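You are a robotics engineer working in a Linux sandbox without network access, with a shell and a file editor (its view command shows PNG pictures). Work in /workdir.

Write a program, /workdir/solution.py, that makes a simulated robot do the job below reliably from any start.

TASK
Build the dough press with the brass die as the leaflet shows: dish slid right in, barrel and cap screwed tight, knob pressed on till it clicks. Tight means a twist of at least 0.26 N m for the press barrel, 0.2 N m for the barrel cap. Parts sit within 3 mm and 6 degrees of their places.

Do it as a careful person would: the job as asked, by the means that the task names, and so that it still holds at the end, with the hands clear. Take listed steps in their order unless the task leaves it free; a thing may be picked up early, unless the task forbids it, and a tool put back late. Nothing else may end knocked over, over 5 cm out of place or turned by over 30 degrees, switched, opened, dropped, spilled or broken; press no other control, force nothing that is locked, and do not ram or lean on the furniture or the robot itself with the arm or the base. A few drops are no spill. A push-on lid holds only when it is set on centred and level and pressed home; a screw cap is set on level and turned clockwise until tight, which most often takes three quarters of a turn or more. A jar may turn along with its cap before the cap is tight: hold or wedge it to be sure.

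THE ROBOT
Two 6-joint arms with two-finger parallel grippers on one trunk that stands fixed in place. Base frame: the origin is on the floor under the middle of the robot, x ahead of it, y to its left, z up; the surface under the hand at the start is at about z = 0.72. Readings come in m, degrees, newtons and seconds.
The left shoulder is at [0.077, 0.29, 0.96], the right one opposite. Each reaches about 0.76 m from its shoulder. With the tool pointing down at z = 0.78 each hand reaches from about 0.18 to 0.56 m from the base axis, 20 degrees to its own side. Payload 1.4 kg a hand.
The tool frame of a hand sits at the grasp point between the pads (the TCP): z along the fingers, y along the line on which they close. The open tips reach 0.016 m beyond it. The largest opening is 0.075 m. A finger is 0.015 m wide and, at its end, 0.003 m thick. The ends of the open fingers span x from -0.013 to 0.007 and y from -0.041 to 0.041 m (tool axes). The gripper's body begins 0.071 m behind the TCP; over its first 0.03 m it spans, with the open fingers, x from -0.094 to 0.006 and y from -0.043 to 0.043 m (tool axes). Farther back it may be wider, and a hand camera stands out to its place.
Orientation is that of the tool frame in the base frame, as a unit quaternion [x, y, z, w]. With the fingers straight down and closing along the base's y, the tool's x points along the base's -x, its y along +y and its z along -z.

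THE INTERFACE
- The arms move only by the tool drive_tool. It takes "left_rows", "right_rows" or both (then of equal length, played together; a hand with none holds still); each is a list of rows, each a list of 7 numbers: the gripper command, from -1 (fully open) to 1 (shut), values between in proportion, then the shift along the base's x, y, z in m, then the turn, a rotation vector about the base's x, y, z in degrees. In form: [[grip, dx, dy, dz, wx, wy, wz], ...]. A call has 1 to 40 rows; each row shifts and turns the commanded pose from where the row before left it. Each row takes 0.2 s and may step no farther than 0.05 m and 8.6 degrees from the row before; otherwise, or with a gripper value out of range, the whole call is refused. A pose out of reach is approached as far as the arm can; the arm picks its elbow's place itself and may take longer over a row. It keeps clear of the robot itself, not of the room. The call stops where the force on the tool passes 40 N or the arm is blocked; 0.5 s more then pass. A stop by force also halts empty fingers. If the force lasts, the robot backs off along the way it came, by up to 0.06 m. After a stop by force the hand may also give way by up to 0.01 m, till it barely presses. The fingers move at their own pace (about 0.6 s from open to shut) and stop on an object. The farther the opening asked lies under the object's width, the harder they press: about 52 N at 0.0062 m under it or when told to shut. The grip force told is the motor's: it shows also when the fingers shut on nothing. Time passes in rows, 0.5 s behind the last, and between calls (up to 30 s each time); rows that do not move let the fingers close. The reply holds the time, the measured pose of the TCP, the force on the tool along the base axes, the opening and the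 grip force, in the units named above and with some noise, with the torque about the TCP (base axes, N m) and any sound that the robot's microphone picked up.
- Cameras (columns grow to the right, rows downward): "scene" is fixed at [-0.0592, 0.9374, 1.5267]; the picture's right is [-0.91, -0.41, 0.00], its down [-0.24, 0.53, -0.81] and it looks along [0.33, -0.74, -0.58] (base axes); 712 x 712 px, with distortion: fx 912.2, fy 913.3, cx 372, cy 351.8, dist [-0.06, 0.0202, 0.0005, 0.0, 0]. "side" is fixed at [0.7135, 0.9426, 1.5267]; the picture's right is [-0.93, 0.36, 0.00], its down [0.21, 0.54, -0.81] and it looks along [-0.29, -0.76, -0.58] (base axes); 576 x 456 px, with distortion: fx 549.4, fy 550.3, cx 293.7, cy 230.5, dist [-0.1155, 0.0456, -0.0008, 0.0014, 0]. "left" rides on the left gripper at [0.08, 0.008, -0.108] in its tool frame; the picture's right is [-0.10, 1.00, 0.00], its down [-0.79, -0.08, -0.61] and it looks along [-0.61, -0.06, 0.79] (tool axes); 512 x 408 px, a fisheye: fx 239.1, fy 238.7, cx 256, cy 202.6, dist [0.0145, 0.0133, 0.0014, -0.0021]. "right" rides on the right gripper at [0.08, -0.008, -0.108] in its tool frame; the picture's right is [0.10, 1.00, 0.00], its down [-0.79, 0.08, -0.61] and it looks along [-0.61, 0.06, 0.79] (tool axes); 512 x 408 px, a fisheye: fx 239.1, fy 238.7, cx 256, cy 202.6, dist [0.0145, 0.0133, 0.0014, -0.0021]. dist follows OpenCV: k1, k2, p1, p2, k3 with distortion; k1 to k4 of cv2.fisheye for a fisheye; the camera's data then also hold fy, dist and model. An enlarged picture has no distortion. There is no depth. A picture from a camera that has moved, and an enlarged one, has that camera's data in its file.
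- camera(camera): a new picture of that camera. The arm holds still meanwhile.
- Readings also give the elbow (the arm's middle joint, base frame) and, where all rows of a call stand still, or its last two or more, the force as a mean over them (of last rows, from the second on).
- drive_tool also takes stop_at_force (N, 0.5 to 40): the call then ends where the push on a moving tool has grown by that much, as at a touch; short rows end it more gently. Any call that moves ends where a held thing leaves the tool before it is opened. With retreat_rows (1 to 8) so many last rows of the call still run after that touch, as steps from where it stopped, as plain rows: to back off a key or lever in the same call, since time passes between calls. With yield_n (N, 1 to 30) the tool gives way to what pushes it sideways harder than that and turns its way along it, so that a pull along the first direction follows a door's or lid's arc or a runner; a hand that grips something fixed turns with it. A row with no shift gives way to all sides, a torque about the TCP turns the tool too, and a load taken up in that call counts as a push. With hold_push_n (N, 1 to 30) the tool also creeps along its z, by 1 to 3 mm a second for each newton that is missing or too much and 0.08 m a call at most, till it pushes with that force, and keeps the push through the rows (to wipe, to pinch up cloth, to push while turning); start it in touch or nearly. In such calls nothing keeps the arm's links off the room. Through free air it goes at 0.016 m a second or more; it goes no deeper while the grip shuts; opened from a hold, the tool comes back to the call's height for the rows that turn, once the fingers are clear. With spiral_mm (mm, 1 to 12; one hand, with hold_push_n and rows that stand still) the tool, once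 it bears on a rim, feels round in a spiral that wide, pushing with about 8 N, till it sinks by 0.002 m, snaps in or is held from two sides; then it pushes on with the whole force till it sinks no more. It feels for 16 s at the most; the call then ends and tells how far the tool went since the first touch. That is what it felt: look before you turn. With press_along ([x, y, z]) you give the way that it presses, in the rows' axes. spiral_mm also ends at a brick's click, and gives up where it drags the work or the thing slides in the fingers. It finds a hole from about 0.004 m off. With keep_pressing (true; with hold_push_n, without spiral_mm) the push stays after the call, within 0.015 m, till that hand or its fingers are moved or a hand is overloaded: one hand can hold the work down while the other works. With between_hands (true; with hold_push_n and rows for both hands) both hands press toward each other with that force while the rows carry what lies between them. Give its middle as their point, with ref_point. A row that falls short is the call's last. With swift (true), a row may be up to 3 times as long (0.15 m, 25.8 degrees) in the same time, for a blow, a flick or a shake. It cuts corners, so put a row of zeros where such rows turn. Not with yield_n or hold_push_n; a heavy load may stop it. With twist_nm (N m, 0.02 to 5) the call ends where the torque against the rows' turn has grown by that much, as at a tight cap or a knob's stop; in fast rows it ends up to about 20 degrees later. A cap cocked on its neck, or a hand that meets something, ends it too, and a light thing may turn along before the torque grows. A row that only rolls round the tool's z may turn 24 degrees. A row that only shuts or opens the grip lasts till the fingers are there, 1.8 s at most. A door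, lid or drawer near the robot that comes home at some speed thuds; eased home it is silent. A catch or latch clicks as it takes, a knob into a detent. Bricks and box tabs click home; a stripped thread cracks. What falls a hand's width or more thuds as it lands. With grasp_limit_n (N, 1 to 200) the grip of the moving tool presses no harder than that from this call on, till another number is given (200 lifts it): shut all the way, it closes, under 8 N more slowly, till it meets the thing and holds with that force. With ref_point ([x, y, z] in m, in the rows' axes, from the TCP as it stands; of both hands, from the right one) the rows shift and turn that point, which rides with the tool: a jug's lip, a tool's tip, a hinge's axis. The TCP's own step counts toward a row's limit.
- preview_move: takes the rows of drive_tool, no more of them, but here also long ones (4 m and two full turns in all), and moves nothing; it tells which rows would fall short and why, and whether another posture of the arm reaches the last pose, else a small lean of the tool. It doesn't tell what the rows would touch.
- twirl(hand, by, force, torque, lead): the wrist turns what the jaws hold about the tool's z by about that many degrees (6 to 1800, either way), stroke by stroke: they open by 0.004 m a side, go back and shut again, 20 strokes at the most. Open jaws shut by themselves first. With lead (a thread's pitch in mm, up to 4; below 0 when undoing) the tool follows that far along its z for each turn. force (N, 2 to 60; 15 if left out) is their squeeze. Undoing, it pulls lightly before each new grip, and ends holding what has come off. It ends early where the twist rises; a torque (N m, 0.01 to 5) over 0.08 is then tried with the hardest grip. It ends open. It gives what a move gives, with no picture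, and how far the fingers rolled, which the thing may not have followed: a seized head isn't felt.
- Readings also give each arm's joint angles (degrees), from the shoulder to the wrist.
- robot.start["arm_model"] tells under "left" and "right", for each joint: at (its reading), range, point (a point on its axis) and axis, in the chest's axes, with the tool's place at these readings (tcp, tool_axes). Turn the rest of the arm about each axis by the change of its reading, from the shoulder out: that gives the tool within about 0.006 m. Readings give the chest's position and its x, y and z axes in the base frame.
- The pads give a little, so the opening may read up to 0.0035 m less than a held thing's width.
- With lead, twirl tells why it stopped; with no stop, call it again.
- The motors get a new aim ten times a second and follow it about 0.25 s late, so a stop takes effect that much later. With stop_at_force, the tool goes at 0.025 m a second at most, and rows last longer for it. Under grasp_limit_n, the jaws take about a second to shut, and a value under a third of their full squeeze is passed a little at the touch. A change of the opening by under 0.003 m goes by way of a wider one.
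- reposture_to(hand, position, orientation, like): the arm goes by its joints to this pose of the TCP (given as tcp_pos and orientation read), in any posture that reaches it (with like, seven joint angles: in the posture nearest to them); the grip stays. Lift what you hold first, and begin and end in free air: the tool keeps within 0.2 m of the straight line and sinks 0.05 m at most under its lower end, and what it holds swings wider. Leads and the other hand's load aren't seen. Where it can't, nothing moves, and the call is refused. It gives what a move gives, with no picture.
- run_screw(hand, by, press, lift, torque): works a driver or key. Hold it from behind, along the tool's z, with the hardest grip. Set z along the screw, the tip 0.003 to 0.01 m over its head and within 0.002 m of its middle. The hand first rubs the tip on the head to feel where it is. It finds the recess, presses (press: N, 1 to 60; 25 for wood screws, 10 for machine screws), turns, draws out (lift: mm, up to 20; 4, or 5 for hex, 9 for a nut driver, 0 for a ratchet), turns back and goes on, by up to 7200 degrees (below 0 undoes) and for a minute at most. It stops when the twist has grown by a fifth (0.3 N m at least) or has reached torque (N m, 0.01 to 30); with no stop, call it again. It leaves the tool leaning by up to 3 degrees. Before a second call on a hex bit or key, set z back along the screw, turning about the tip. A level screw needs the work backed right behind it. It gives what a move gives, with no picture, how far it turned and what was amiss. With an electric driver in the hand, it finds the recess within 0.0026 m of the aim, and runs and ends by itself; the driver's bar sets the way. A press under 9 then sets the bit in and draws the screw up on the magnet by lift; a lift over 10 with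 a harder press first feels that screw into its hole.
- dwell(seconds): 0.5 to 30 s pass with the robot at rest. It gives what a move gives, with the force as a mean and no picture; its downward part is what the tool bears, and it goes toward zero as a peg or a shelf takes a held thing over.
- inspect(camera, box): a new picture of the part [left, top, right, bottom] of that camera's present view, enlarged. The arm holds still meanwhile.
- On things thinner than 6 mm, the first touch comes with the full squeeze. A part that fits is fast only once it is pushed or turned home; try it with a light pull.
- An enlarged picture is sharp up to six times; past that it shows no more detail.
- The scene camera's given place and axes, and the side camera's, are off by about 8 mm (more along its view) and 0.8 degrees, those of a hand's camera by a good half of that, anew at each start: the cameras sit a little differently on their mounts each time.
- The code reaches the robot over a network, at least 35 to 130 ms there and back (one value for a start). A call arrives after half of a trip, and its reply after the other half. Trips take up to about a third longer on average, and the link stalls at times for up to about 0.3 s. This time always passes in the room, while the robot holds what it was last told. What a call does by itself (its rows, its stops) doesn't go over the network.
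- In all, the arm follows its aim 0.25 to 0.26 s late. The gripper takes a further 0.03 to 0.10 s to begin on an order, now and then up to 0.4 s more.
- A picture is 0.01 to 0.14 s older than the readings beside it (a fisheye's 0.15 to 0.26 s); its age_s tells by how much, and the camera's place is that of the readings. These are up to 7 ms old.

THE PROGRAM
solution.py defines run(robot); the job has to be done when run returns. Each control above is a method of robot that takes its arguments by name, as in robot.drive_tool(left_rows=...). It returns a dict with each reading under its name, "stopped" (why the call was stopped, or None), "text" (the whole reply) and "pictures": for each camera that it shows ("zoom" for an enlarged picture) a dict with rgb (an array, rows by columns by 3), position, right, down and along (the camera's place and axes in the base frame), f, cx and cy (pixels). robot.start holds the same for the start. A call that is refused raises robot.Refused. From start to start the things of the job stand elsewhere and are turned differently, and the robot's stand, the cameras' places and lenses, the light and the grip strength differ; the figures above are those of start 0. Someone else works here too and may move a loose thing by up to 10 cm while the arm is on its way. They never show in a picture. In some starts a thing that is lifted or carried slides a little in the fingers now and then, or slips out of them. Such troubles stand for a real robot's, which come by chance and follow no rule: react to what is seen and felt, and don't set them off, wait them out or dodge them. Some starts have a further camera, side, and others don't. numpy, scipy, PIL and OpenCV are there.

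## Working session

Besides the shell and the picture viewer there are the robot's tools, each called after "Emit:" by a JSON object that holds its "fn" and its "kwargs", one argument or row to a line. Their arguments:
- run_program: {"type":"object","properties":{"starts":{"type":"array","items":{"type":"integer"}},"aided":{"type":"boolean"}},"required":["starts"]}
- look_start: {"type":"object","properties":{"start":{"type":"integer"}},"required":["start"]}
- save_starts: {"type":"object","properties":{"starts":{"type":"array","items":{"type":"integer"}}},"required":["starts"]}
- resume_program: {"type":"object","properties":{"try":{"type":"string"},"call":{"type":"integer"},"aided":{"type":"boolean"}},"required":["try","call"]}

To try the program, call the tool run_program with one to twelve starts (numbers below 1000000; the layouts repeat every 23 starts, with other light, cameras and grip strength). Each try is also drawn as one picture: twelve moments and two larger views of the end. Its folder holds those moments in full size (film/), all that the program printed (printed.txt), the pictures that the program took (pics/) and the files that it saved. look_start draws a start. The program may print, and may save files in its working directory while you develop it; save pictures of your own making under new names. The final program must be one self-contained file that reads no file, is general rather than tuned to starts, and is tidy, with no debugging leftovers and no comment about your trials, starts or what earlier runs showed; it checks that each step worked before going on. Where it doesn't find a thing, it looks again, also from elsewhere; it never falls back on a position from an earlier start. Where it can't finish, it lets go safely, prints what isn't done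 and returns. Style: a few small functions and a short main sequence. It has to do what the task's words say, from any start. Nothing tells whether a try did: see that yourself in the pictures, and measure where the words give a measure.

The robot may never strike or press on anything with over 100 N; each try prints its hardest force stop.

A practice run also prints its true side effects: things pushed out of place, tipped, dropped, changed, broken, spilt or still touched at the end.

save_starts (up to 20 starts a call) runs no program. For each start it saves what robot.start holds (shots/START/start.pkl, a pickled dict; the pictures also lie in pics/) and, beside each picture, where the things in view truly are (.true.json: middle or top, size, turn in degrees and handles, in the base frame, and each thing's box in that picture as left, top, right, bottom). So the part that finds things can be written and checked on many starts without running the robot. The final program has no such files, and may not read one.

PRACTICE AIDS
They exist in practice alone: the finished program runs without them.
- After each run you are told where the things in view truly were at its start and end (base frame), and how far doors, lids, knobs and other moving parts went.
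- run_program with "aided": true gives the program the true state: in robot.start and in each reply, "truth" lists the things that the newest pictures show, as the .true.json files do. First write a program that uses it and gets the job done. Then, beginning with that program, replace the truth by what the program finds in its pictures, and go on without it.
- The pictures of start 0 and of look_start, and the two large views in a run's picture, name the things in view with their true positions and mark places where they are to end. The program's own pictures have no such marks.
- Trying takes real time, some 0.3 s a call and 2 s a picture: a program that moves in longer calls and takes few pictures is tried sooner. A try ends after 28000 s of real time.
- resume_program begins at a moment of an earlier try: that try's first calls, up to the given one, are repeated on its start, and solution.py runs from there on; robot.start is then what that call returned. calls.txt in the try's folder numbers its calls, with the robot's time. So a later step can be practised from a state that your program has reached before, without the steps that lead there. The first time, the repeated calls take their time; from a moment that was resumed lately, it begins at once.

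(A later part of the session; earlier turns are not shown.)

```bash
cd /workdir; ls; wc -l src/*.py; cat src/7_steps.py
```

```text
__pycache__
build.sh
dev
lay.py
pics
runs
seat.pkl
shots
solution.py
src
src_016
src_019
src_020
src_022
src_025
src_027
src_031
src_032
src_old
start0
v
v.png
  149 src/1_geometry.py
  144 src/2_parts.py
  201 src/3_vision.py
  210 src/4_arm.py
  286 src/5_bench.py
  226 src/6_find.py
  266 src/7_steps.py
 1482 total
# ---------------------------------------------------------------- the steps

# Where a part is tried on the press, one after the other: millimetres ahead of the hand and across.
TRIES = [(0, 0), (0, 0), (-1, 0), (1, 0), (0, 1), (0, -1), (-2, 0), (2, 0), (-1.5, 1.5), (1.5, -1.5), (-1.5, -1.5),
         (1.5, 1.5), (-3, 0), (3, 0)]


def take(bench, arm, name, grasp):
    """Grips a part with the tool at grasp in the part's frame, and lifts it free."""
    thing, planned = THINGS[name], bench.places[name]
    bench.reach(arm, drawn_back(planned @ grasp, max(thing.top - thing.tip + 20, 50) * MM), (thing.width + 22) * MM)
    for back in (0.015, 0):
        locate(bench, arm, name)
        if norm(offset(bench.places[name], planned)[:3]) > 0.015:
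            raise Trouble(f'the {name} has been moved')
        goal = drawn_back(bench.places[name] @ grasp, back)
        arm.move(goal)
        arm.settle(goal, 1.5 if back else 0.7)
    bench.unsure.add(name)
    miss = (inv(arm.pose()) @ bench.places[name] - inv(grasp))[:3, 3]
    arm.grip(name, shifted(inv(grasp), miss * [1, 0, 1]))
    arm.shift(UP * (30 + bench.at_press(planned) * max(thing.rim - thing.seat - 10, 0)) * MM)
    arm.check_grip()


def over(arm, spot, height, by=0):
    """The tool pose that holds the part upright, so many millimetres over a spot, and turned by so many degrees."""
    return frame(spot + UP * height * MM, spin(by) @ righted(arm.held()[:3, :3])) @ inv(arm.hold)


def set_down(bench, arm):
    """Stands the held part on the table, on a free spot where a thing has stood before."""
    name = arm.load
    balls = np.vstack([hand_balls(arm.opening + 0.014), as_balls(arm.hold, THINGS[name].skin)]) + [0, 0, 0, 0.005]
    spot, by = cheapest([(bench.risk(arm, [over(arm, spot, height, by) for height in (8, 50)], balls, [name])
                          + 5 * norm(spot - arm.held()[:3, 3]) + (by / 90) ** 2, spot, by)
                         for spot in bench.origins.values() if bench.is_free(spot, [name])
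                         for by in range(-180, 180, 20)], 'table')
    bench.travel(arm, over(arm, spot, hover(name) - THINGS[name].rim, by))
    arm.feel(spot)
    bench.note(name, frame(np.r_[arm.held()[:2, 3], TABLE], righted(arm.held()[:3, :3])))
    arm.let_go()


def roll_over(bench):
    """Tilts the upturned cap on to its rim, and drags it so that it rolls over between lightly shut fingers."""
    arm, grasp, ahead = plan_upturned(bench)
    take(bench, arm, 'cap', grasp)
    arm.move(swung(arm.pose(), apply(arm.pose(), PINCH), turn(np.radians(TIP_OVER) * np.cross(UP, ahead))))
    arm.feel(np.r_[arm.held()[:2, 3], TABLE])
    arm.drive([STILL] * 3, grasp_limit_n=4)
    arm.move(shifted(arm.pose(), -0.006 * UP), shifted(arm.pose(), DRAG * ahead - 0.018 * UP), pace=0.003)
    arm.let_go()


def put_on(bench, arm, by):
    """Sets the held part on the press; where it catches, it is lifted and tried a little to the side."""
    name, thing, gripped = arm.load, THINGS[arm.load], arm.hold
    bench.travel(arm, over(arm, bench.axis(), hover(name), by))
    line_up(bench, arm, doubt(6, 3, 1, 4))
    check_loose(bench, arm)
    arm.way_out = [arm.pose()]
    arm.move(over(arm, bench.axis(), thing.rim + 8))
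    arm.settle(over(arm, bench.axis(), thing.rim + 6), 1.5)
    line_up(bench, arm, doubt(2, 2, 1, 2))
    height, tries = thing.rim + 1, list(TRIES)
    while tries and tilt(inv(gripped) @ arm.hold) < 20:
        spot = bench.axis() + spin(arm.yaw(arm.pose())) @ [*tries.pop(0), 0] * MM
        arm.settle(over(arm, spot, height + 3), 0.6)
        before, height = height, thing.rest + arm.feel(spot + UP * thing.rest * MM)
        if height < thing.rest + thing.play:
            return
        if height < before - 10:
            tries = list(TRIES)
        arm.shift(UP * 0.016)
        line_up(bench, arm, doubt(2, 2, 1, 2))
    raise Trouble(f'the {name} does not go into its place')


def slide_dish(bench, arm, entry):
    """Carries the dish in under the ring, lowers it one side first, feels for the rail, and slides it to the stop."""
    def carrying(x, y, z, rotation=np.eye(3)):
        return bench.home('dish') @ frame((x, y, z), rotation) @ inv(arm.hold)

    def spot():
        return apply(inv(bench.home('dish')), arm.held()[:3, 3])

    def feel_home(axis, way, enough):
        end = apply(bench.home('dish'), (spot() - UP * MM) * (np.arange(3) != axis))
        return any(arm.feel(end, way * bench.stand()[:3, axis], firmness) < enough for firmness in (3, 5))

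    bench.travel(arm, carrying(*entry))
    line_up(bench, arm, doubt(6, 3, 1, 4))
    arm.settle(carrying(*entry), 2.5)
    arm.way_out, low = [carrying(0, -SLIDE, OVER_RAILS), carrying(*entry)], np.sign(inv(arm.hold)[0, 3])
    for aside in (0.011, 0.016):
        arm.move(arm.way_out[0])
        arm.settle(carrying(0, -SLIDE, 0.016), 2)
        line_up(bench, arm, doubt(2, 2, 1, 2))
        arm.settle(carrying(-low * aside, -SLIDE, 0.016, rolled(inv(arm.hold))), 1.5)
        feel_home(2, -1, 11)
        level = spot()[2] - 0.005
        feel_home(0, low, 6)
        arm.settle(carrying(spot()[0] - low * MM, spot()[1], level), 1.5, 3)
        if feel_home(2, -1, min(level / MM + 2, 5)):
            break
    else:
        raise Trouble('the dish does not go between the rails')
    feel_home(1, 1, NEAR)
    feel_home(2, -1, 5)     # pushing against the stop can lift its near end
    feel_home(1, 1, 5)


def place(bench, name):
    """Fetches a part and lays it in its place; returns the arm that did it."""
    search(bench, [name])
    bench.floor = TABLE
    bench.unsure.add(name)
    if name == 'cap' and bench.upturned:
        roll_over(bench)
        raise bench.lose(name)
    if tilt(bench.places[name]) > 45:
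        arm, grasp = plan_toppled(bench, name)
        take(bench, arm, name, grasp)
        set_down(bench, arm)
    arm, grasp, plan = plan_dish(bench) if name == 'dish' else plan_round(bench, name)
    take(bench, arm, name, grasp)
    (slide_dish if name == 'dish' else put_on)(bench, arm, plan)
    arm.let_go()
    return arm


def stroke(arm, axis, degrees, **options):
    """Turns the hand clockwise round an upright axis."""
    start = arm.pose()
    turns = np.linspace(0, -degrees, int(np.ceil(degrees / 5)) + 1)
    return arm.follow([swung(start, axis, spin(angle)) for angle in turns], **options)


def is_tight(arm, axis):
    """Goes on by a few degrees at a time; tells whether the twist grows to well over what is asked."""
    for count in range(10):
        stroke(arm, axis, 2.5)
        twist = arm.sense('wrist_torque')[2]
        if twist > 0.5 or (twist < 0.15 and count > 2):
            break
    return twist > 0.5


def screw(bench, arm, name, height, lean, first, last):
    """Turns a part on the press clockwise, stroke by stroke, till it is tight."""
    thing = THINGS[name]
    for _ in range(1800 // int(first - last)):
        arm.settle(gripping(name, bench.on_axis(height), first, lean), 1, 4)
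        arm.grip(name, inv(arm.pose()) @ bench.on_axis(height))
        if stroke(arm, bench.axis(), first - last, twist_nm=0.25) and is_tight(arm, bench.axis()):
            return arm.let_go()
        height = max(height - (first - last) / 180, thing.seat)
        arm.spread((thing.width + 16) * MM)
        yaws = np.linspace(arm.yaw(arm.pose()), first, 7)
        arm.move(*(gripping(name, bench.on_axis(height), yaw, lean) for yaw in yaws), pace=0.012)
    raise Trouble(f'the {name} does not come tight')


def press_home(bench, arm, height, lean, yaw):
    """Presses the knob harder and harder till it snaps on."""
    arm.settle(gripping('knob', bench.on_axis(height), yaw, lean))
    arm.grip('knob', inv(arm.pose()) @ bench.on_axis(height))
    arm.feel(bench.home('knob')[:3, 3], firmness=11)
    arm.let_go()


def fasten(bench, name):
    """Screws or presses a part that lies loose on the press; returns the arm that did it."""
    thing, (arm, lean, first, last) = THINGS[name], plan_strokes(bench, name)
    first = first if name in SCREWED else (first + last) / 2
    above = max(thing.top - thing.tip + 20, 50) * MM
    bench.reach(arm, drawn_back(gripping(name, bench.on_axis(thing.rest), first, lean), above), (thing.width + 16) * MM)
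    height = thing.seat + over_seat(bench, arm, name)
    if height > thing.rest + thing.play + 1:
        raise Trouble(f'the {name} does not lie ready')
    arm.move(gripping(name, bench.on_axis(height), first, lean))
    if name in SCREWED:
        screw(bench, arm, name, height, lean, first, last)
    else:
        press_home(bench, arm, height, lean, first)
    return arm


def lies_ready(bench, name):
    """Whether an earlier attempt has left the part in its place, if only loosely."""
    if bench.knows(name) and not bench.at_press(bench.places[name]):
        return False
    thing, arm = THINGS[name], min(bench.arms, key=lambda arm: norm(arm.base - bench.axis()))
    bench.reach(arm, bench.viewpoint(arm, bench.on_axis(thing.rest), 0, 20, 0.24))
    return over_seat(bench, arm, name) < thing.rest - thing.seat + NEAR


def fit_part(bench, name):
    thing = THINGS[name]
    search(bench, ['stand'])
    if not lies_ready(bench, name) and over_seat(bench, place(bench, name), name) > thing.rest - thing.seat + NEAR:
        raise Trouble(f'the {name} does not lie in its place')
    bench.floor = TABLE
    loose = name in SCREWED or name == 'knob' and not any('snap' in arm.heard for arm in bench.arms)
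    if loose and over_seat(bench, fasten(bench, name), name) > NEAR:
        raise Trouble(f'the {name} is not home')
    del bench.places[name]
    bench.built.append(name)


def build_up_to(bench, last):
    """Fits a part, after any earlier one that has come off again."""
    while last not in bench.built:
        fit_part(bench, PARTS[len(bench.built)])


def prepare(bench):
    search(bench, ['stand'])
    if not all(arm.calibrated for arm in bench.arms):
        calibrate(bench)
    search(bench, PARTS, ['noodle die'])


# ---------------------------------------------------------------- when a step has not worked

def clear_hands(bench):
    """Leaves both hands empty and above the things."""
    for arm in bench.arms:
        if arm.load and arm.way_out:
            arm.move(*arm.way_out)
        if arm.load and arm.load in bench.unsure:
            with suppress(Trouble):
                set_down(bench, arm)
        if arm.load and arm.load in bench.unsure:
            with suppress(Trouble):
                arm.feel(np.r_[arm.held()[:2, 3], TABLE])
        if arm.load:
            arm.let_go()
        if arm.pose()[2, 3] < TABLE + 0.2 or bench.built and bench.at_press(arm.pose()):
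            arm.move(raised(arm, drawn_back(arm.pose(), 0.04), 0.2, 0))


def attempt(bench, step, *arguments):
    """Does a step; where it goes wrong, frees the hands and begins it afresh."""
    for tries_left in range(7, -1, -1):
        try:
            return step(bench, *arguments)
        except Trouble:
            clear_hands(bench)
            if not tries_left:
                raise


def run(robot):
    bench = Bench(robot)
    try:
        attempt(bench, prepare)
        for name in PARTS:
            attempt(bench, build_up_to, name)
        for arm in bench.arms:
            attempt(bench, Bench.park, arm)
    except Trouble as trouble:
        print(f'Stopped: {trouble}. Not fitted: {", ".join(PARTS[len(bench.built):]) or "none"}.')
```

```bash
cd /workdir; cat src/5_bench.py; cat src/6_find.py
```

```text
# ---------------------------------------------------------------- the bench: where things are, and ways round them

OVERHEAD = TABLE + 0.13     # a height that clears loose things whose places are not known
BERTH = 0.012               # the extra room given to things that can topple


class Bench:
    def __init__(self, robot):
        self.arms = [Arm(robot, 'left'), Arm(robot, 'right')]
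        self.places = {}        # name: last known pose, of all that is not yet part of the press
        self.origins = {}       # name: the spot where it was first seen
        self.unsure = set()     # things that may no longer be there
        self.upturned = False   # whether the cap lies hollow side up
        self.built = []
        self.floor = OVERHEAD   # the hands stay above this

    def knows(self, name):
        return name in self.places and name not in self.unsure

    def note(self, name, pose):
        upright = name == 'stand' or tilt(pose) < 4
        self.places[name] = frame(pose[:3, 3], spin(heading(pose[:3, 0]))) if upright else pose
        self.origins.setdefault(name, np.r_[pose[:2, 3], TABLE])
        self.unsure.discard(name)

    def lose(self, name):
        self.unsure.add(name)
        return Trouble(f'the {name} is not where it was')

    def undo(self, name):
        """Counts a part that has come off the press, and those after it, as still to be fitted."""
        while name in self.built:
            last = self.built.pop()
            self.note(last, self.home(last))
        return self.lose(name)

    def is_free(self, spot, skip):
        return all(distance(spot + 0.005 * UP, pose, THINGS[name].solids) > 0.01
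                   for name, pose in self.places.items() if self.knows(name) and name not in skip)

    def stand(self):
        return self.places['stand']

    def on_axis(self, height):
        """The upright pose on the press's axis, so many millimetres over the table."""
        return self.stand() @ frame(UP * height * MM)

    def axis(self):
        return self.stand()[:3, 3]

    def home(self, name):
        return self.stand() @ frame(seat(name))

    def things(self):
        return {**self.places, **{name: self.home(name) for name in self.built}}

    def at_press(self, pose):
        return norm(pose[:2, 3] - self.axis()[:2]) < 0.06

    def exposure(self, pose):
        """Grows with the harm that a fall from the pose would do: with its height, and towards the table's edge."""
        front = min(spot[0] for spot in self.origins.values())
        return (pose[2, 3] - TABLE) / 0.25 + ramp(front - pose[0, 3], 0.01, 0.06)

    def press(self, height=0):
        """The press as built so far, as one thing about a point of its axis; only fast parts lend outlines."""
        shifts = {name: seat(name) - UP * height * MM for name in ('stand', *self.built)}
        return Thing([part + np.r_[shift, 0, 0, 0, 0] for name, shift in shifts.items() for part in THINGS[name].solids],
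                     [(points + shift, colour) for name, shift in shifts.items() if name in ('stand', *SCREWED)
                      for points, colour in THINGS[name].edges])

    def measure(self, view, name, doubts, *guesses):
        """Fits the press, or a part that the press may hide in places."""
        view.screens = [] if name == 'stand' else [(self.stand(), self.press().solids)]
        return view.fit(self.press() if name == 'stand' else THINGS[name], doubts, *guesses)

    def gaps(self, poses, balls, skip=()):
        """For each tool pose (rows) the balls' gap to the table, the shelf, the robot and each thing (columns)."""
        points = np.array([apply(pose, balls[:, :3]) for pose in poses])
        edge = self.stand()[0, 3] + 0.14 if 'stand' in self.places else 0.47
        shelf = np.maximum(edge - points[..., 0], TABLE + 0.27 - points[..., 2])
        gaps = [points[..., 2] - self.floor + 0.012, shelf, distance(points, np.eye(4), ROBOT)]
        gaps += [distance(points, pose, THINGS[name].solids) - BERTH * bool(THINGS[name].lying and name in self.places)
                 for name, pose in self.things().items() if name not in skip]
        return (np.array(gaps) - balls[:, 3]).min(2).T

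    def risk(self, arm, poses, balls, skip=()):
        """A cost that grows as the balls come near things, or the arm near its limits."""
        slack = min(arm.slack(pose) for pose in poses)
        if slack < 0:
            return 100 - 100 * slack
        gaps = self.gaps(poses, balls, skip).min(0)
        return np.sum(((0.012 - gaps).clip(0) / 0.008) ** 3) + (max(0.04 - slack, 0) / 0.017) ** 2

    def way(self, arm, goal):
        """A short path to the goal that keeps clear of everything; near its ends it may come as close as they do."""
        start, balls = arm.pose(), arm.balls()
        ends = self.gaps([start, goal], balls, [arm.load])

        def cost(path):
            poses = along([start, *path], 0.015, 8)
            spots, gaps = np.array([pose[:3, 3] for pose in poses]), self.gaps(poses, balls, [arm.load])
            wanted = np.minimum(*(end_gaps + 0.2 * norm(spots - end[:3, 3], axis=1)[:, None]
                                  for end_gaps, end in zip(ends, (start, goal))))
            near, nearer = (max((wanted.clip(None, gap) - gaps).max(), 0) for gap in (0.03, 0.008))
            too_far = max(-min(arm.slack(pose) for pose in poses[::3]), 0)
            exposed = np.mean([self.exposure(pose @ arm.hold) for pose in poses]) if arm.load else 0
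            return (near / 0.012) ** 2 + (nearer / 0.003) ** 2 + (too_far / 0.01) ** 2 + 5 * exposed + len(poses) / 13

        paths = [[*crossing(arm, raised(arm, start, height, first), raised(arm, goal, height, last)), goal]
                 for height in (0, 0.1, 0.14, 0.18, 0.22, 0.26, 0.3, 0.34) for first, last in product((0, 0.07), repeat=2)
                 if height == 0 or TABLE + height > min(start[2, 3], goal[2, 3])]
        return cheapest([(cost(path), *path) for path in paths], 'goal')

    def travel(self, arm, goal):
        stopped = arm.move(*self.way(arm, goal), pace=0.03)
        if arm.load:
            arm.check_grip()
        if stopped or norm(offset(arm.pose(), goal)[:3]) > 0.04:
            raise Trouble(f'the {arm.side} hand did not get to its goal')

    def park(self, arm):
        goal = frame([0.29, 1.3 * arm.base[1], TABLE + 0.25], tool(0, 15))
        if norm(offset(arm.pose(), goal)[:3]) > 0.04:
            self.travel(arm, goal)

    def reach(self, arm, goal, opening=OPEN):
        """Takes an empty hand to the goal, with the other one out of the way."""
        self.park(self.arms[arm is self.arms[0]])
        arm.opening = min(opening, OPEN)
        self.travel(arm, goal)

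    def viewpoint(self, arm, target, swing, lean, away):
        """A safe tool pose, leaning about as asked, whose camera sees the target over the fingertips."""
        def pose(lean):
            rotation = tool(arm.bearing(target) + swing, lean)
            return frame(target[:3, 3] - rotation @ (away * unit(np.array([-0.3, 0, 1])) + arm.mount[:3, 3]), rotation)

        return pose(min(range(-10, 61, 5), key=lambda trial: ((trial - lean) / 20) ** 2
                        + self.risk(arm, [pose(trial)], hand_balls(OPEN))))


def raised(arm, pose, height, back):
    """The pose lifted to a height over the table, and drawn towards the shoulder till it is within reach."""
    inward = unit((arm.base - pose[:3, 3]) * [1, 1, 0])
    pose = shifted(pose, UP * max(TABLE + height - pose[2, 3], 0) + inward * back)
    for _ in range(8):
        if arm.slack(pose) > 0 or norm((pose[:3, 3] - arm.base)[:2]) < 0.3:
            break
        pose = shifted(pose, inward * 0.012)
    return pose


def crossing(arm, start, goal):
    """Both poses and one half way, which makes the hand turn round by the front, as its wrist must."""
    half = spin((arm.yaw(goal) - arm.yaw(start)) / 2)
    early, late = swung(start, start[:3, 3], half), swung(goal, goal[:3, 3], half.T)
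    return start, nudged(early, offset(late, early) / 2), goal


def cheapest(plans, name):
    cost, *plan = min(plans, key=lambda plan: plan[0], default=[np.inf])
    if cost > 60:
        raise Trouble(f'no hand can get at the {name}')
    return plan


# ---------------------------------------------------------------- choosing grips

SLIDE = 0.018       # how far the dish is slid between the rails
OVER_RAILS = 0.02
TIP_OVER = 65       # degrees by which the hand tilts an upturned cap,
DRAG = 0.05         # and how far it then drags it
ROLL = 8            # degrees by which its gripped side leads on the way down


def gripping(name, place, yaw, lean):
    """The tool pose that grips a part standing at the place."""
    thing, rotation = THINGS[name], tool(yaw, lean)
    behind = spin(yaw)[:, 0] * (7 if thing.tip > 20 else 3.5) * MM
    return frame(place[:3, 3] + UP * thing.tip * MM - behind - rotation @ PAD, rotation)


def rolled(grasp):
    """The dish's rotation with the side down that is nearer to the hand."""
    return turn([0, np.radians(ROLL) * np.sign(grasp[0, 3]), 0])


def hover(name):
    """The height at which a part is brought over the press: it would clear it even if it had slid down."""
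    return THINGS[name].rim + THINGS[name].top - THINGS[name].tip + 15


def effort(arm, place, lean):
    return (lean / 25) ** 2 + (norm((place[:3, 3] - arm.base)[:2]) / 0.4) ** 2


def plan_round(bench, name):
    """The arm, its pose in the part's frame, and the turn between gripping and fitting a round part."""
    thing, place, plans = THINGS[name], bench.places[name], []
    upright = frame(place[:3, 3], righted(place[:3, :3]))
    both = np.vstack([hand_balls(min((thing.width + 22) * MM, OPEN)), hand_balls(thing.width * MM)[:16]])
    narrow = hand_balls((thing.width + 8) * MM)
    for arm, lean in product(bench.arms, range(20, 61, 5)):
        def pick_cost(yaw):
            pose = place @ inv(upright) @ gripping(name, upright, yaw, lean)
            return bench.risk(arm, [drawn_back(pose, back) for back in (0, 0.025, 0.05)], both, [name])

        def fit_cost(yaw):
            poses = [gripping(name, bench.on_axis(height), yaw, lean) for height in (thing.seat, hover(name))]
            return bench.risk(arm, poses, narrow, [name])

        costs, yaws = zip(*(min((cost(arm.bearing(spot) + swing) + (swing / 70) ** 2, arm.bearing(spot) + swing)
                                for swing in range(-80, 81, 10))
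                            for cost, spot in ((pick_cost, place), (fit_cost, bench.stand()))))
        grasp = inv(upright) @ gripping(name, upright, yaws[0], lean)
        plans.append((sum(costs) + effort(arm, place, lean), arm, grasp, yaws[1] - yaws[0]))
    return cheapest(plans, name)


def plan_dish(bench):
    """The arm, its pose in the dish's frame, and the dish's way from beside the stand to over the rails."""
    place, home, plans = bench.places['dish'], bench.home('dish'), []
    walls = [((side * 36.3, y), facing) for side in (-1, 1) for y in (-44, -30) for facing in (90, -90)]
    walls += [((x, -61.3), facing) for x in (-15, 15) for facing in (0, 180)]
    entries = [(x * side, y, OVER_RAILS) for x, y in ((0, -0.095), (0.078, -0.065), (0.088, -SLIDE)) for side in (-1, 1)]
    for arm, ((x, y), facing), lean in product(bench.arms, walls, range(5, 46, 5)):
        grasp = gripping('dish', frame([x * MM, y * MM, 0]), facing, lean)
        slide = [home @ grasp, home @ frame([0, -SLIDE, 0.005], rolled(grasp)) @ grasp]
        cost = bench.risk(arm, slide, hand_balls(0.012), ['dish']) + effort(arm, place, 2 * max(lean - 20, 0))
        if cost > 100:
            continue
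        loaded = np.vstack([hand_balls(0.003), as_balls(inv(grasp), THINGS['dish'].skin)])

        def entry_cost(entry):
            poses = [home @ frame(spot) @ grasp for spot in (entry, (0, -SLIDE, OVER_RAILS))]
            towards_leaflet = max(home[0, :3] @ entry, 0)
            detour = 10 * norm(apply(home, np.array(entry)) - place[:3, 3]) + 3 * bench.exposure(home @ frame(entry))
            return bench.risk(arm, poses, loaded, ['dish']) + detour + 100 * towards_leaflet

        entering, entry = min((entry_cost(entry), entry) for entry in entries)
        for either_way in (place, place @ frame(rotation=spin(180))):
            poses = [drawn_back(either_way @ grasp, back) for back in (0, 0.05)]
            plans.append((cost + entering + bench.risk(arm, poses, hand_balls(0.025), ['dish']),
                          either_way, arm, grasp, entry))
    bench.places['dish'], *plan = cheapest(plans, 'dish')
    return plan


def plan_toppled(bench, name):
    """The arm, and its pose in the frame of a lying part, from which a change of lean stands the part up."""
    place, plans = bench.places[name], []
    balls = hand_balls(min((THINGS[name].width + 22) * MM, OPEN))
    for arm, side, lean, height in product(bench.arms, (0, 1), range(-40, 61, 5), (45, 60, 75)):
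        rotation = tool(heading(place[:3, 2]) + 180 * side, lean)
        pose = frame(apply(place, UP * height * MM) - rotation @ [-0.002, 0, 0.006], rotation)
        later = lean + tilt(place) * (1 - 2 * side)
        cost = bench.risk(arm, [drawn_back(pose, back) for back in (0, 0.025, 0.05)], balls, [name])
        plans.append((cost + ((later - 10) / 40) ** 6 + effort(arm, place, lean) + height / 30, arm, inv(place) @ pose))
    return cheapest(plans, name)


def plan_upturned(bench):
    """The arm, its pose in the upturned cap's frame, and the way in which there is room to roll the cap over."""
    place, plans = bench.places['cap'], []
    for arm, swing, lean in product(bench.arms, range(-80, 81, 10), range(30, 51, 5)):
        yaw = arm.bearing(place) + swing
        pose, ahead = gripping('cap', place, yaw, lean), spin(yaw)[:, 0]
        tilted = [gripping('cap', shifted(place, shift), yaw, lean - TIP_OVER)
                  for shift in (0.02 * UP, 0.01 * UP + DRAG * ahead)]
        cost = bench.risk(arm, [drawn_back(pose, 0.05), pose, *tilted], hand_balls(OPEN), ['cap'])
        plans.append((cost + effort(arm, place, lean) + (swing / 70) ** 2, arm, inv(place) @ pose, ahead))
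    return cheapest(plans, 'cap')


def plan_strokes(bench, name):
    """The arm, the lean, and the widest run of yaws in which the hand can go round a part on the press."""
    plans, balls = [], hand_balls((THINGS[name].width + 16) * MM)
    for arm, lean in product(bench.arms, range(20, 61, 5)):
        yaws = arm.bearing(bench.stand()) + np.arange(50, -51, -10)
        risks = [bench.risk(arm, [gripping(name, bench.home(name), yaw, lean)], balls, [name]) for yaw in yaws]
        plans += [(max(risks[first:last + 1]) + effort(arm, bench.stand(), lean) + 25 / (last - first),
                   arm, lean, yaws[first], yaws[last]) for last in range(len(yaws)) for first in range(last - 1)]
    return cheapest(plans, name)


# ---------------------------------------------------------------- finding things

FOUND = 0.5     # the share of its outlines at which a thing counts as seen where it is expected,
SURE = 0.62     # and where it is not
NEAR = 2.9      # millimetres within which a part counts as in its place
RAISED = 0.012  # the height of the gasket's rest
LOOKOUTS = [(0.47, 0.03), (0.45, 0.22), (0.44, -0.22), (0.55, 0.3), (0.52, -0.33), (0.36, 0.1), (0.36, -0.1),
            (0.58, 0.12), (0.56, -0.12), (0.36, 0.38), (0.36, -0.38)]


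def bulk(name, pose):
    return apply(pose, THINGS[name].skin)


def candidates(view, name, middle, stray):
    """The poses round the middle that best show the thing's colours, the best first."""
    span, likely = np.arange(-0.27, 0.27, 0.003), []
    grid = middle + np.array(list(product(span, span, [RAISED * (name == 'gasket' and not stray)])))
    for pose, patches in appearances(name, stray):
        spots, scores = grid, 1 - norm(grid - middle, axis=1)
        for points, colour in patches:
            scores = scores * view.shows(spots[:, None] + apply(pose, points), colour)
            spots, scores = spots[scores > 0.06], scores[scores > 0.06]
        likely += [(score, spot, pose) for score, spot in zip(scores, spots)]
    while likely:
        _, best, pose = max(likely, key=lambda entry: entry[0])
        yield best, shifted(pose, best)
        likely = [entry for entry in likely if norm(entry[1] - best) > 0.04]


def resting(name):
    """The doubt about the pose of a thing that stands on the table."""
    return doubt(8, 2.5, 0.5, 8 if len(THINGS[name].yaws) > 1 else 0.1)


def locate(bench, arm, name):
    """Measures a loose thing afresh."""
    place = bench.places[name]
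    doubts = doubt(8, 4, 5) if tilt(place) or bench.at_press(place) else resting(name)
    pose, share = bench.measure(arm.look(bulk(name, place), 0.02), name, doubts, place)
    if share < FOUND:
        raise bench.lose(name)
    bench.note(name, pose)


def rest_under(view, gasket):
    """The rest's pose: the turn in which its bars show the sharpest edges."""
    def sharpness(rest):
        bars = np.array([[(x, y, 12) for y in range(-30, 31, 2)] for x in (-17, -9, 9, 17)]) * MM
        sides = [sample(view.rgb, view.project(apply(rest, bars + [x * MM, 0, 0]))) for x in (-0.9, 0.9)]
        return np.nan_to_num(norm(sides[0] - sides[1], axis=-1)).clip(0, 25).sum()

    return max((frame(gasket[:3, 3] - RAISED * UP, spin(yaw)) for yaw in range(0, 180, 2)), key=sharpness)


def perforated(view, pose):
    """Whether a dark disc shows the noodle die's ring of eight holes."""
    rings = view.project(apply(pose, np.array([lathe((radius, 12)) for radius in (11, 12.5, 14)])))
    shade = np.log(np.nan_to_num(sample(view.rgb, rings)).sum(2) + 12)
    return abs(np.fft.rfft(shade, norm='forward')[:, 8]).max() > 0.12


def hollow(view, pose):
    """Whether the cap shows the inner edge of its rim."""
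    return view.fit(Thing([], [(lathe((24, 15.3)), 'any')]), doubt(0.3, 0.3, 0.3), pose)[1] > SURE


def identify(bench, arm, name, likely, stray):
    """Looks closely at a likely pose, and notes what is there; a stray part may also lean."""
    guesses = [likely @ frame(rotation=spin(yaw)) for yaw in THINGS[name].yaws]
    view = arm.look(np.vstack([bulk(name, guess) for guess in guesses]), 0.02)
    doubts = doubt(15, 10, 10) if stray else resting(name) if arm.calibrated else doubt(25, 25, 3.5, 10)
    if name in ('knob', 'noodle die'):
        name = 'noodle die' if perforated(view, bench.measure(view, 'noodle die', doubts, *guesses)[0]) else 'knob'
    pose, share = bench.measure(view, name, doubts, *guesses)
    if len(guesses) > 1 or stray:
        pose, share = bench.measure(view, name, doubts, pose)
    edge_on = abs(unit((pose - view.pose)[:3, 3]) @ pose[:3, 2]) < 0.2 and not THINGS[name].lying
    stands_out = view.shows(apply(pose, THINGS[name].patches[-1][0]), '-' + THINGS[name].colour) > 0.56
    if share > SURE and stands_out and not edge_on and not bench.knows(name):
        bench.note(name, pose if stray else shifted(pose, UP * (likely - pose)[2, 3]))
        if name == 'cap':
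            bench.upturned = hollow(view, pose)
        if name == 'gasket' and not stray:
            bench.note('rest', rest_under(view, bench.places[name]))


def survey(bench, middle, names):
    """Looks at the table round the middle, and closely at whatever seems to be one of the named things."""
    arm = bench.arms[int(middle[1] < 0)]
    bench.reach(arm, bench.viewpoint(arm, frame(middle), 0, 20, 0.4), 0.004)
    whole = arm.look()
    for name in names:
        stray = name in bench.places and name != 'stand'
        for other, pose in bench.things().items():
            if stray and other not in bench.unsure and THINGS[other].colour == THINGS[name].colour:
                whole.cover_thing(THINGS[other], pose)
        free = (pose for spot, pose in candidates(whole, name, middle, stray)
                if bench.is_free(spot, ['rest', 'stand'][:1 + stray]))
        for likely in islice(free, 3 if stray else 2):
            if not bench.knows(name):
                identify(bench, arm, name, likely, stray)


def search(bench, needed, also=()):
    """Surveys where the needed things last were, then from one lookout after another, till they are found."""
    lost = [bench.places[name][:2, 3].clip((0.3, -0.5), (0.62, 0.5)) for name in needed if name in bench.unsure]
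    for x, y in lost + LOOKOUTS:
        missing = [name for name in needed if not bench.knows(name)]
        if missing:
            bench.floor = max(OVERHEAD, TABLE + bench.press().top * MM * ('stand' in missing) + 0.02)
            survey(bench, np.array([x, y, TABLE]), [*missing, *also])
    for name in needed:
        if not bench.knows(name):
            raise Trouble(f'the {name} cannot be found')


def see_press(bench, view, name, pose, doubts):
    """Corrects the stand's place from a view of the press with a part, at the pose, on or over it."""
    view.cover_thing(THINGS[name], pose)
    height, view.screens = min(THINGS[name].rest, THINGS['cap'].rest), []
    if sum(len(spots) for _, spots, _, _ in view.outlines(bench.press(), bench.stand())) < 50:
        return
    origin, share = view.fit(bench.press(height), doubts, bench.on_axis(height))
    if share < FOUND - 0.1:
        raise bench.lose('stand')
    bench.note('stand', origin)
    bench.note('stand', bench.on_axis(-height))


def line_up(bench, arm, doubts):
    """Measures the held part, and the press under it, in one picture; looks wider if the part has slid."""
    name, ring = arm.load, apply(bench.on_axis(min(THINGS[arm.load].rim, 186)), lathe((30, 0)))
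    lower_end = THINGS[name].skin[THINGS[name].skin[:, 2] < 0.03]
    for scale, margin, enough in ((1, 0.006, SURE), (5, 0.04, FOUND)):
        view = arm.look(np.vstack([apply(arm.held(), lower_end), ring]), margin)
        pose, share = bench.measure(view, name, arm.sliding(scale), arm.held())
        if share > enough:
            arm.hold = inv(arm.pose()) @ pose
            return see_press(bench, view, name, pose, doubts)
    raise Trouble(f'the {name} does not sit in the fingers as it should')


def check_loose(bench, arm):
    """Makes sure that die and gasket are still on the press, for as long as no barrel holds them there."""
    for name in () if 'barrel' in bench.built else bench.built[1:]:
        points, colour = THINGS[name].patches[0]
        points = apply(bench.home(name), points)
        if arm.look(points).shows(points, colour) < 0.15:
            raise bench.undo(name)


def over_seat(bench, arm, name):
    """How many millimetres over its seat a part lies on the press; infinite if it is askew or not there."""
    thing, top = THINGS[name], frame(UP * THINGS[name].top * MM)
    guess = shifted(bench.home(name), UP * (thing.rest - thing.seat) / 2 * MM)
    view = arm.look(np.vstack([bulk(name, guess), apply(bench.on_axis(min(thing.seat, 75)), lathe((35, 0)))]), 0.01)
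    for scale, enough in ((1, SURE), (3, SURE), (0.5, FOUND)):
        pose, share = bench.measure(view, name, scale * doubt(4, 5, 3, 3 if name == 'dish' else 0.1), guess)
        if share > enough:
            break
    else:
        bench.unsure.add(name)
        return np.inf
    bench.note(name, pose)
    see_press(bench, view, name, pose, doubt(4, 4, 1, 2))
    miss, sight = offset(pose @ top, bench.home(name) @ top)[:3] / MM, unit((pose @ top - view.pose)[:3, 3])
    # A picture tells little about the distance along its line of sight, so that takes up what it can.
    x, y, z = miss - sight * np.clip(miss[:2] @ sight[:2] / (sight[:2] @ sight[:2] + 0.05), -4, 4)
    askew = offset(pose, bench.home(name))[3:] * [1, 1, name == 'dish']
    return z if np.hypot(x, y) < NEAR and z > -NEAR and np.degrees(norm(askew)) < 4.5 else np.inf


# ---------------------------------------------------------------- calibration

def solve_errors(bench, stand_sights, finger_sights):
    """Finds both arms' errors, and the stand's place, that explain all sights; returns the worst miss."""
    first, lift = bench.stand(), frame(UP * 0.06)
    tips = np.array([PAD + [0, side * OPEN / 2, 0] for side in (-1, 1)])

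    def unpack(values):
        errors = USUAL_ERRORS + values[3:].reshape(2, -1) * ERROR_SPREAD
        return dict(zip(bench.arms, errors)), nudged(first, np.r_[values[:2] * 0.1, 0, 0, 0, values[2]])

    def misses(values):
        errors, stand = unpack(values)
        rows = [offset(arm.actual(read, errors[arm]) @ arm.eye(errors[arm]) @ seen @ lift, stand @ lift)
                / doubt(1, 1, 0.3).diagonal() for arm, read, seen in stand_sights]
        rows += [(apply(arm.eye(errors[arm]) @ seen, tips) - tips).ravel() / (0.4 * MM) for arm, seen in finger_sights]
        return np.concatenate([*rows, values])

    result = least_squares(misses, np.zeros(3 + 2 * len(USUAL_ERRORS)), method='lm', max_nfev=150)
    errors, bench.places['stand'] = unpack(result.x)
    for arm in bench.arms:
        arm.errors = errors[arm]
    return abs(result.fun).max()


def calibrate(bench):
    """Has each hand look at the stand from several sides, and at its own fingertips."""
    stand_sights, finger_sights, worst = [], [], np.inf
    views = (0, 12, 0.34), (40, 25, 0.33), (0, 40, 0.35), (-40, 25, 0.32), (0, 10, 0.28), (20, 20, 0.38), (-20, 30, 0.38)
    for arm in bench.arms:
        for swing, lean, away in views:
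            bench.reach(arm, bench.viewpoint(arm, bench.on_axis(30), swing, lean, away))
            if sum(sight[0] is arm for sight in finger_sights) < 2:
                tips = fingertips(float(arm.sense('finger_gap')))
                view = arm.look(apply(arm.pose(), np.vstack([points for points, _ in tips.edges])), 0.012, fingers=True)
                pose, share = view.fit(tips, doubt(5, 5, 0.5), arm.pose())
                if share > FOUND:
                    finger_sights.append((arm, inv(view.pose) @ pose))
            view = arm.look(bulk('stand', bench.stand()), 0.02)
            pose, share = view.fit(THINGS['stand'], doubt(20, 20, 3.5, 6), bench.stand())
            if share > SURE:
                stand_sights.append((arm, arm.read(), inv(view.pose) @ pose))
                worst = solve_errors(bench, stand_sights, finger_sights)
            if sum(sight[0] is arm for sight in stand_sights) == 5:
                break
        else:
            worst = np.inf
        if worst > 4.5:
            bench.unsure.add('stand')
            raise Trouble(f'the {arm.side} arm could not be calibrated')
        arm.calibrated = True
```

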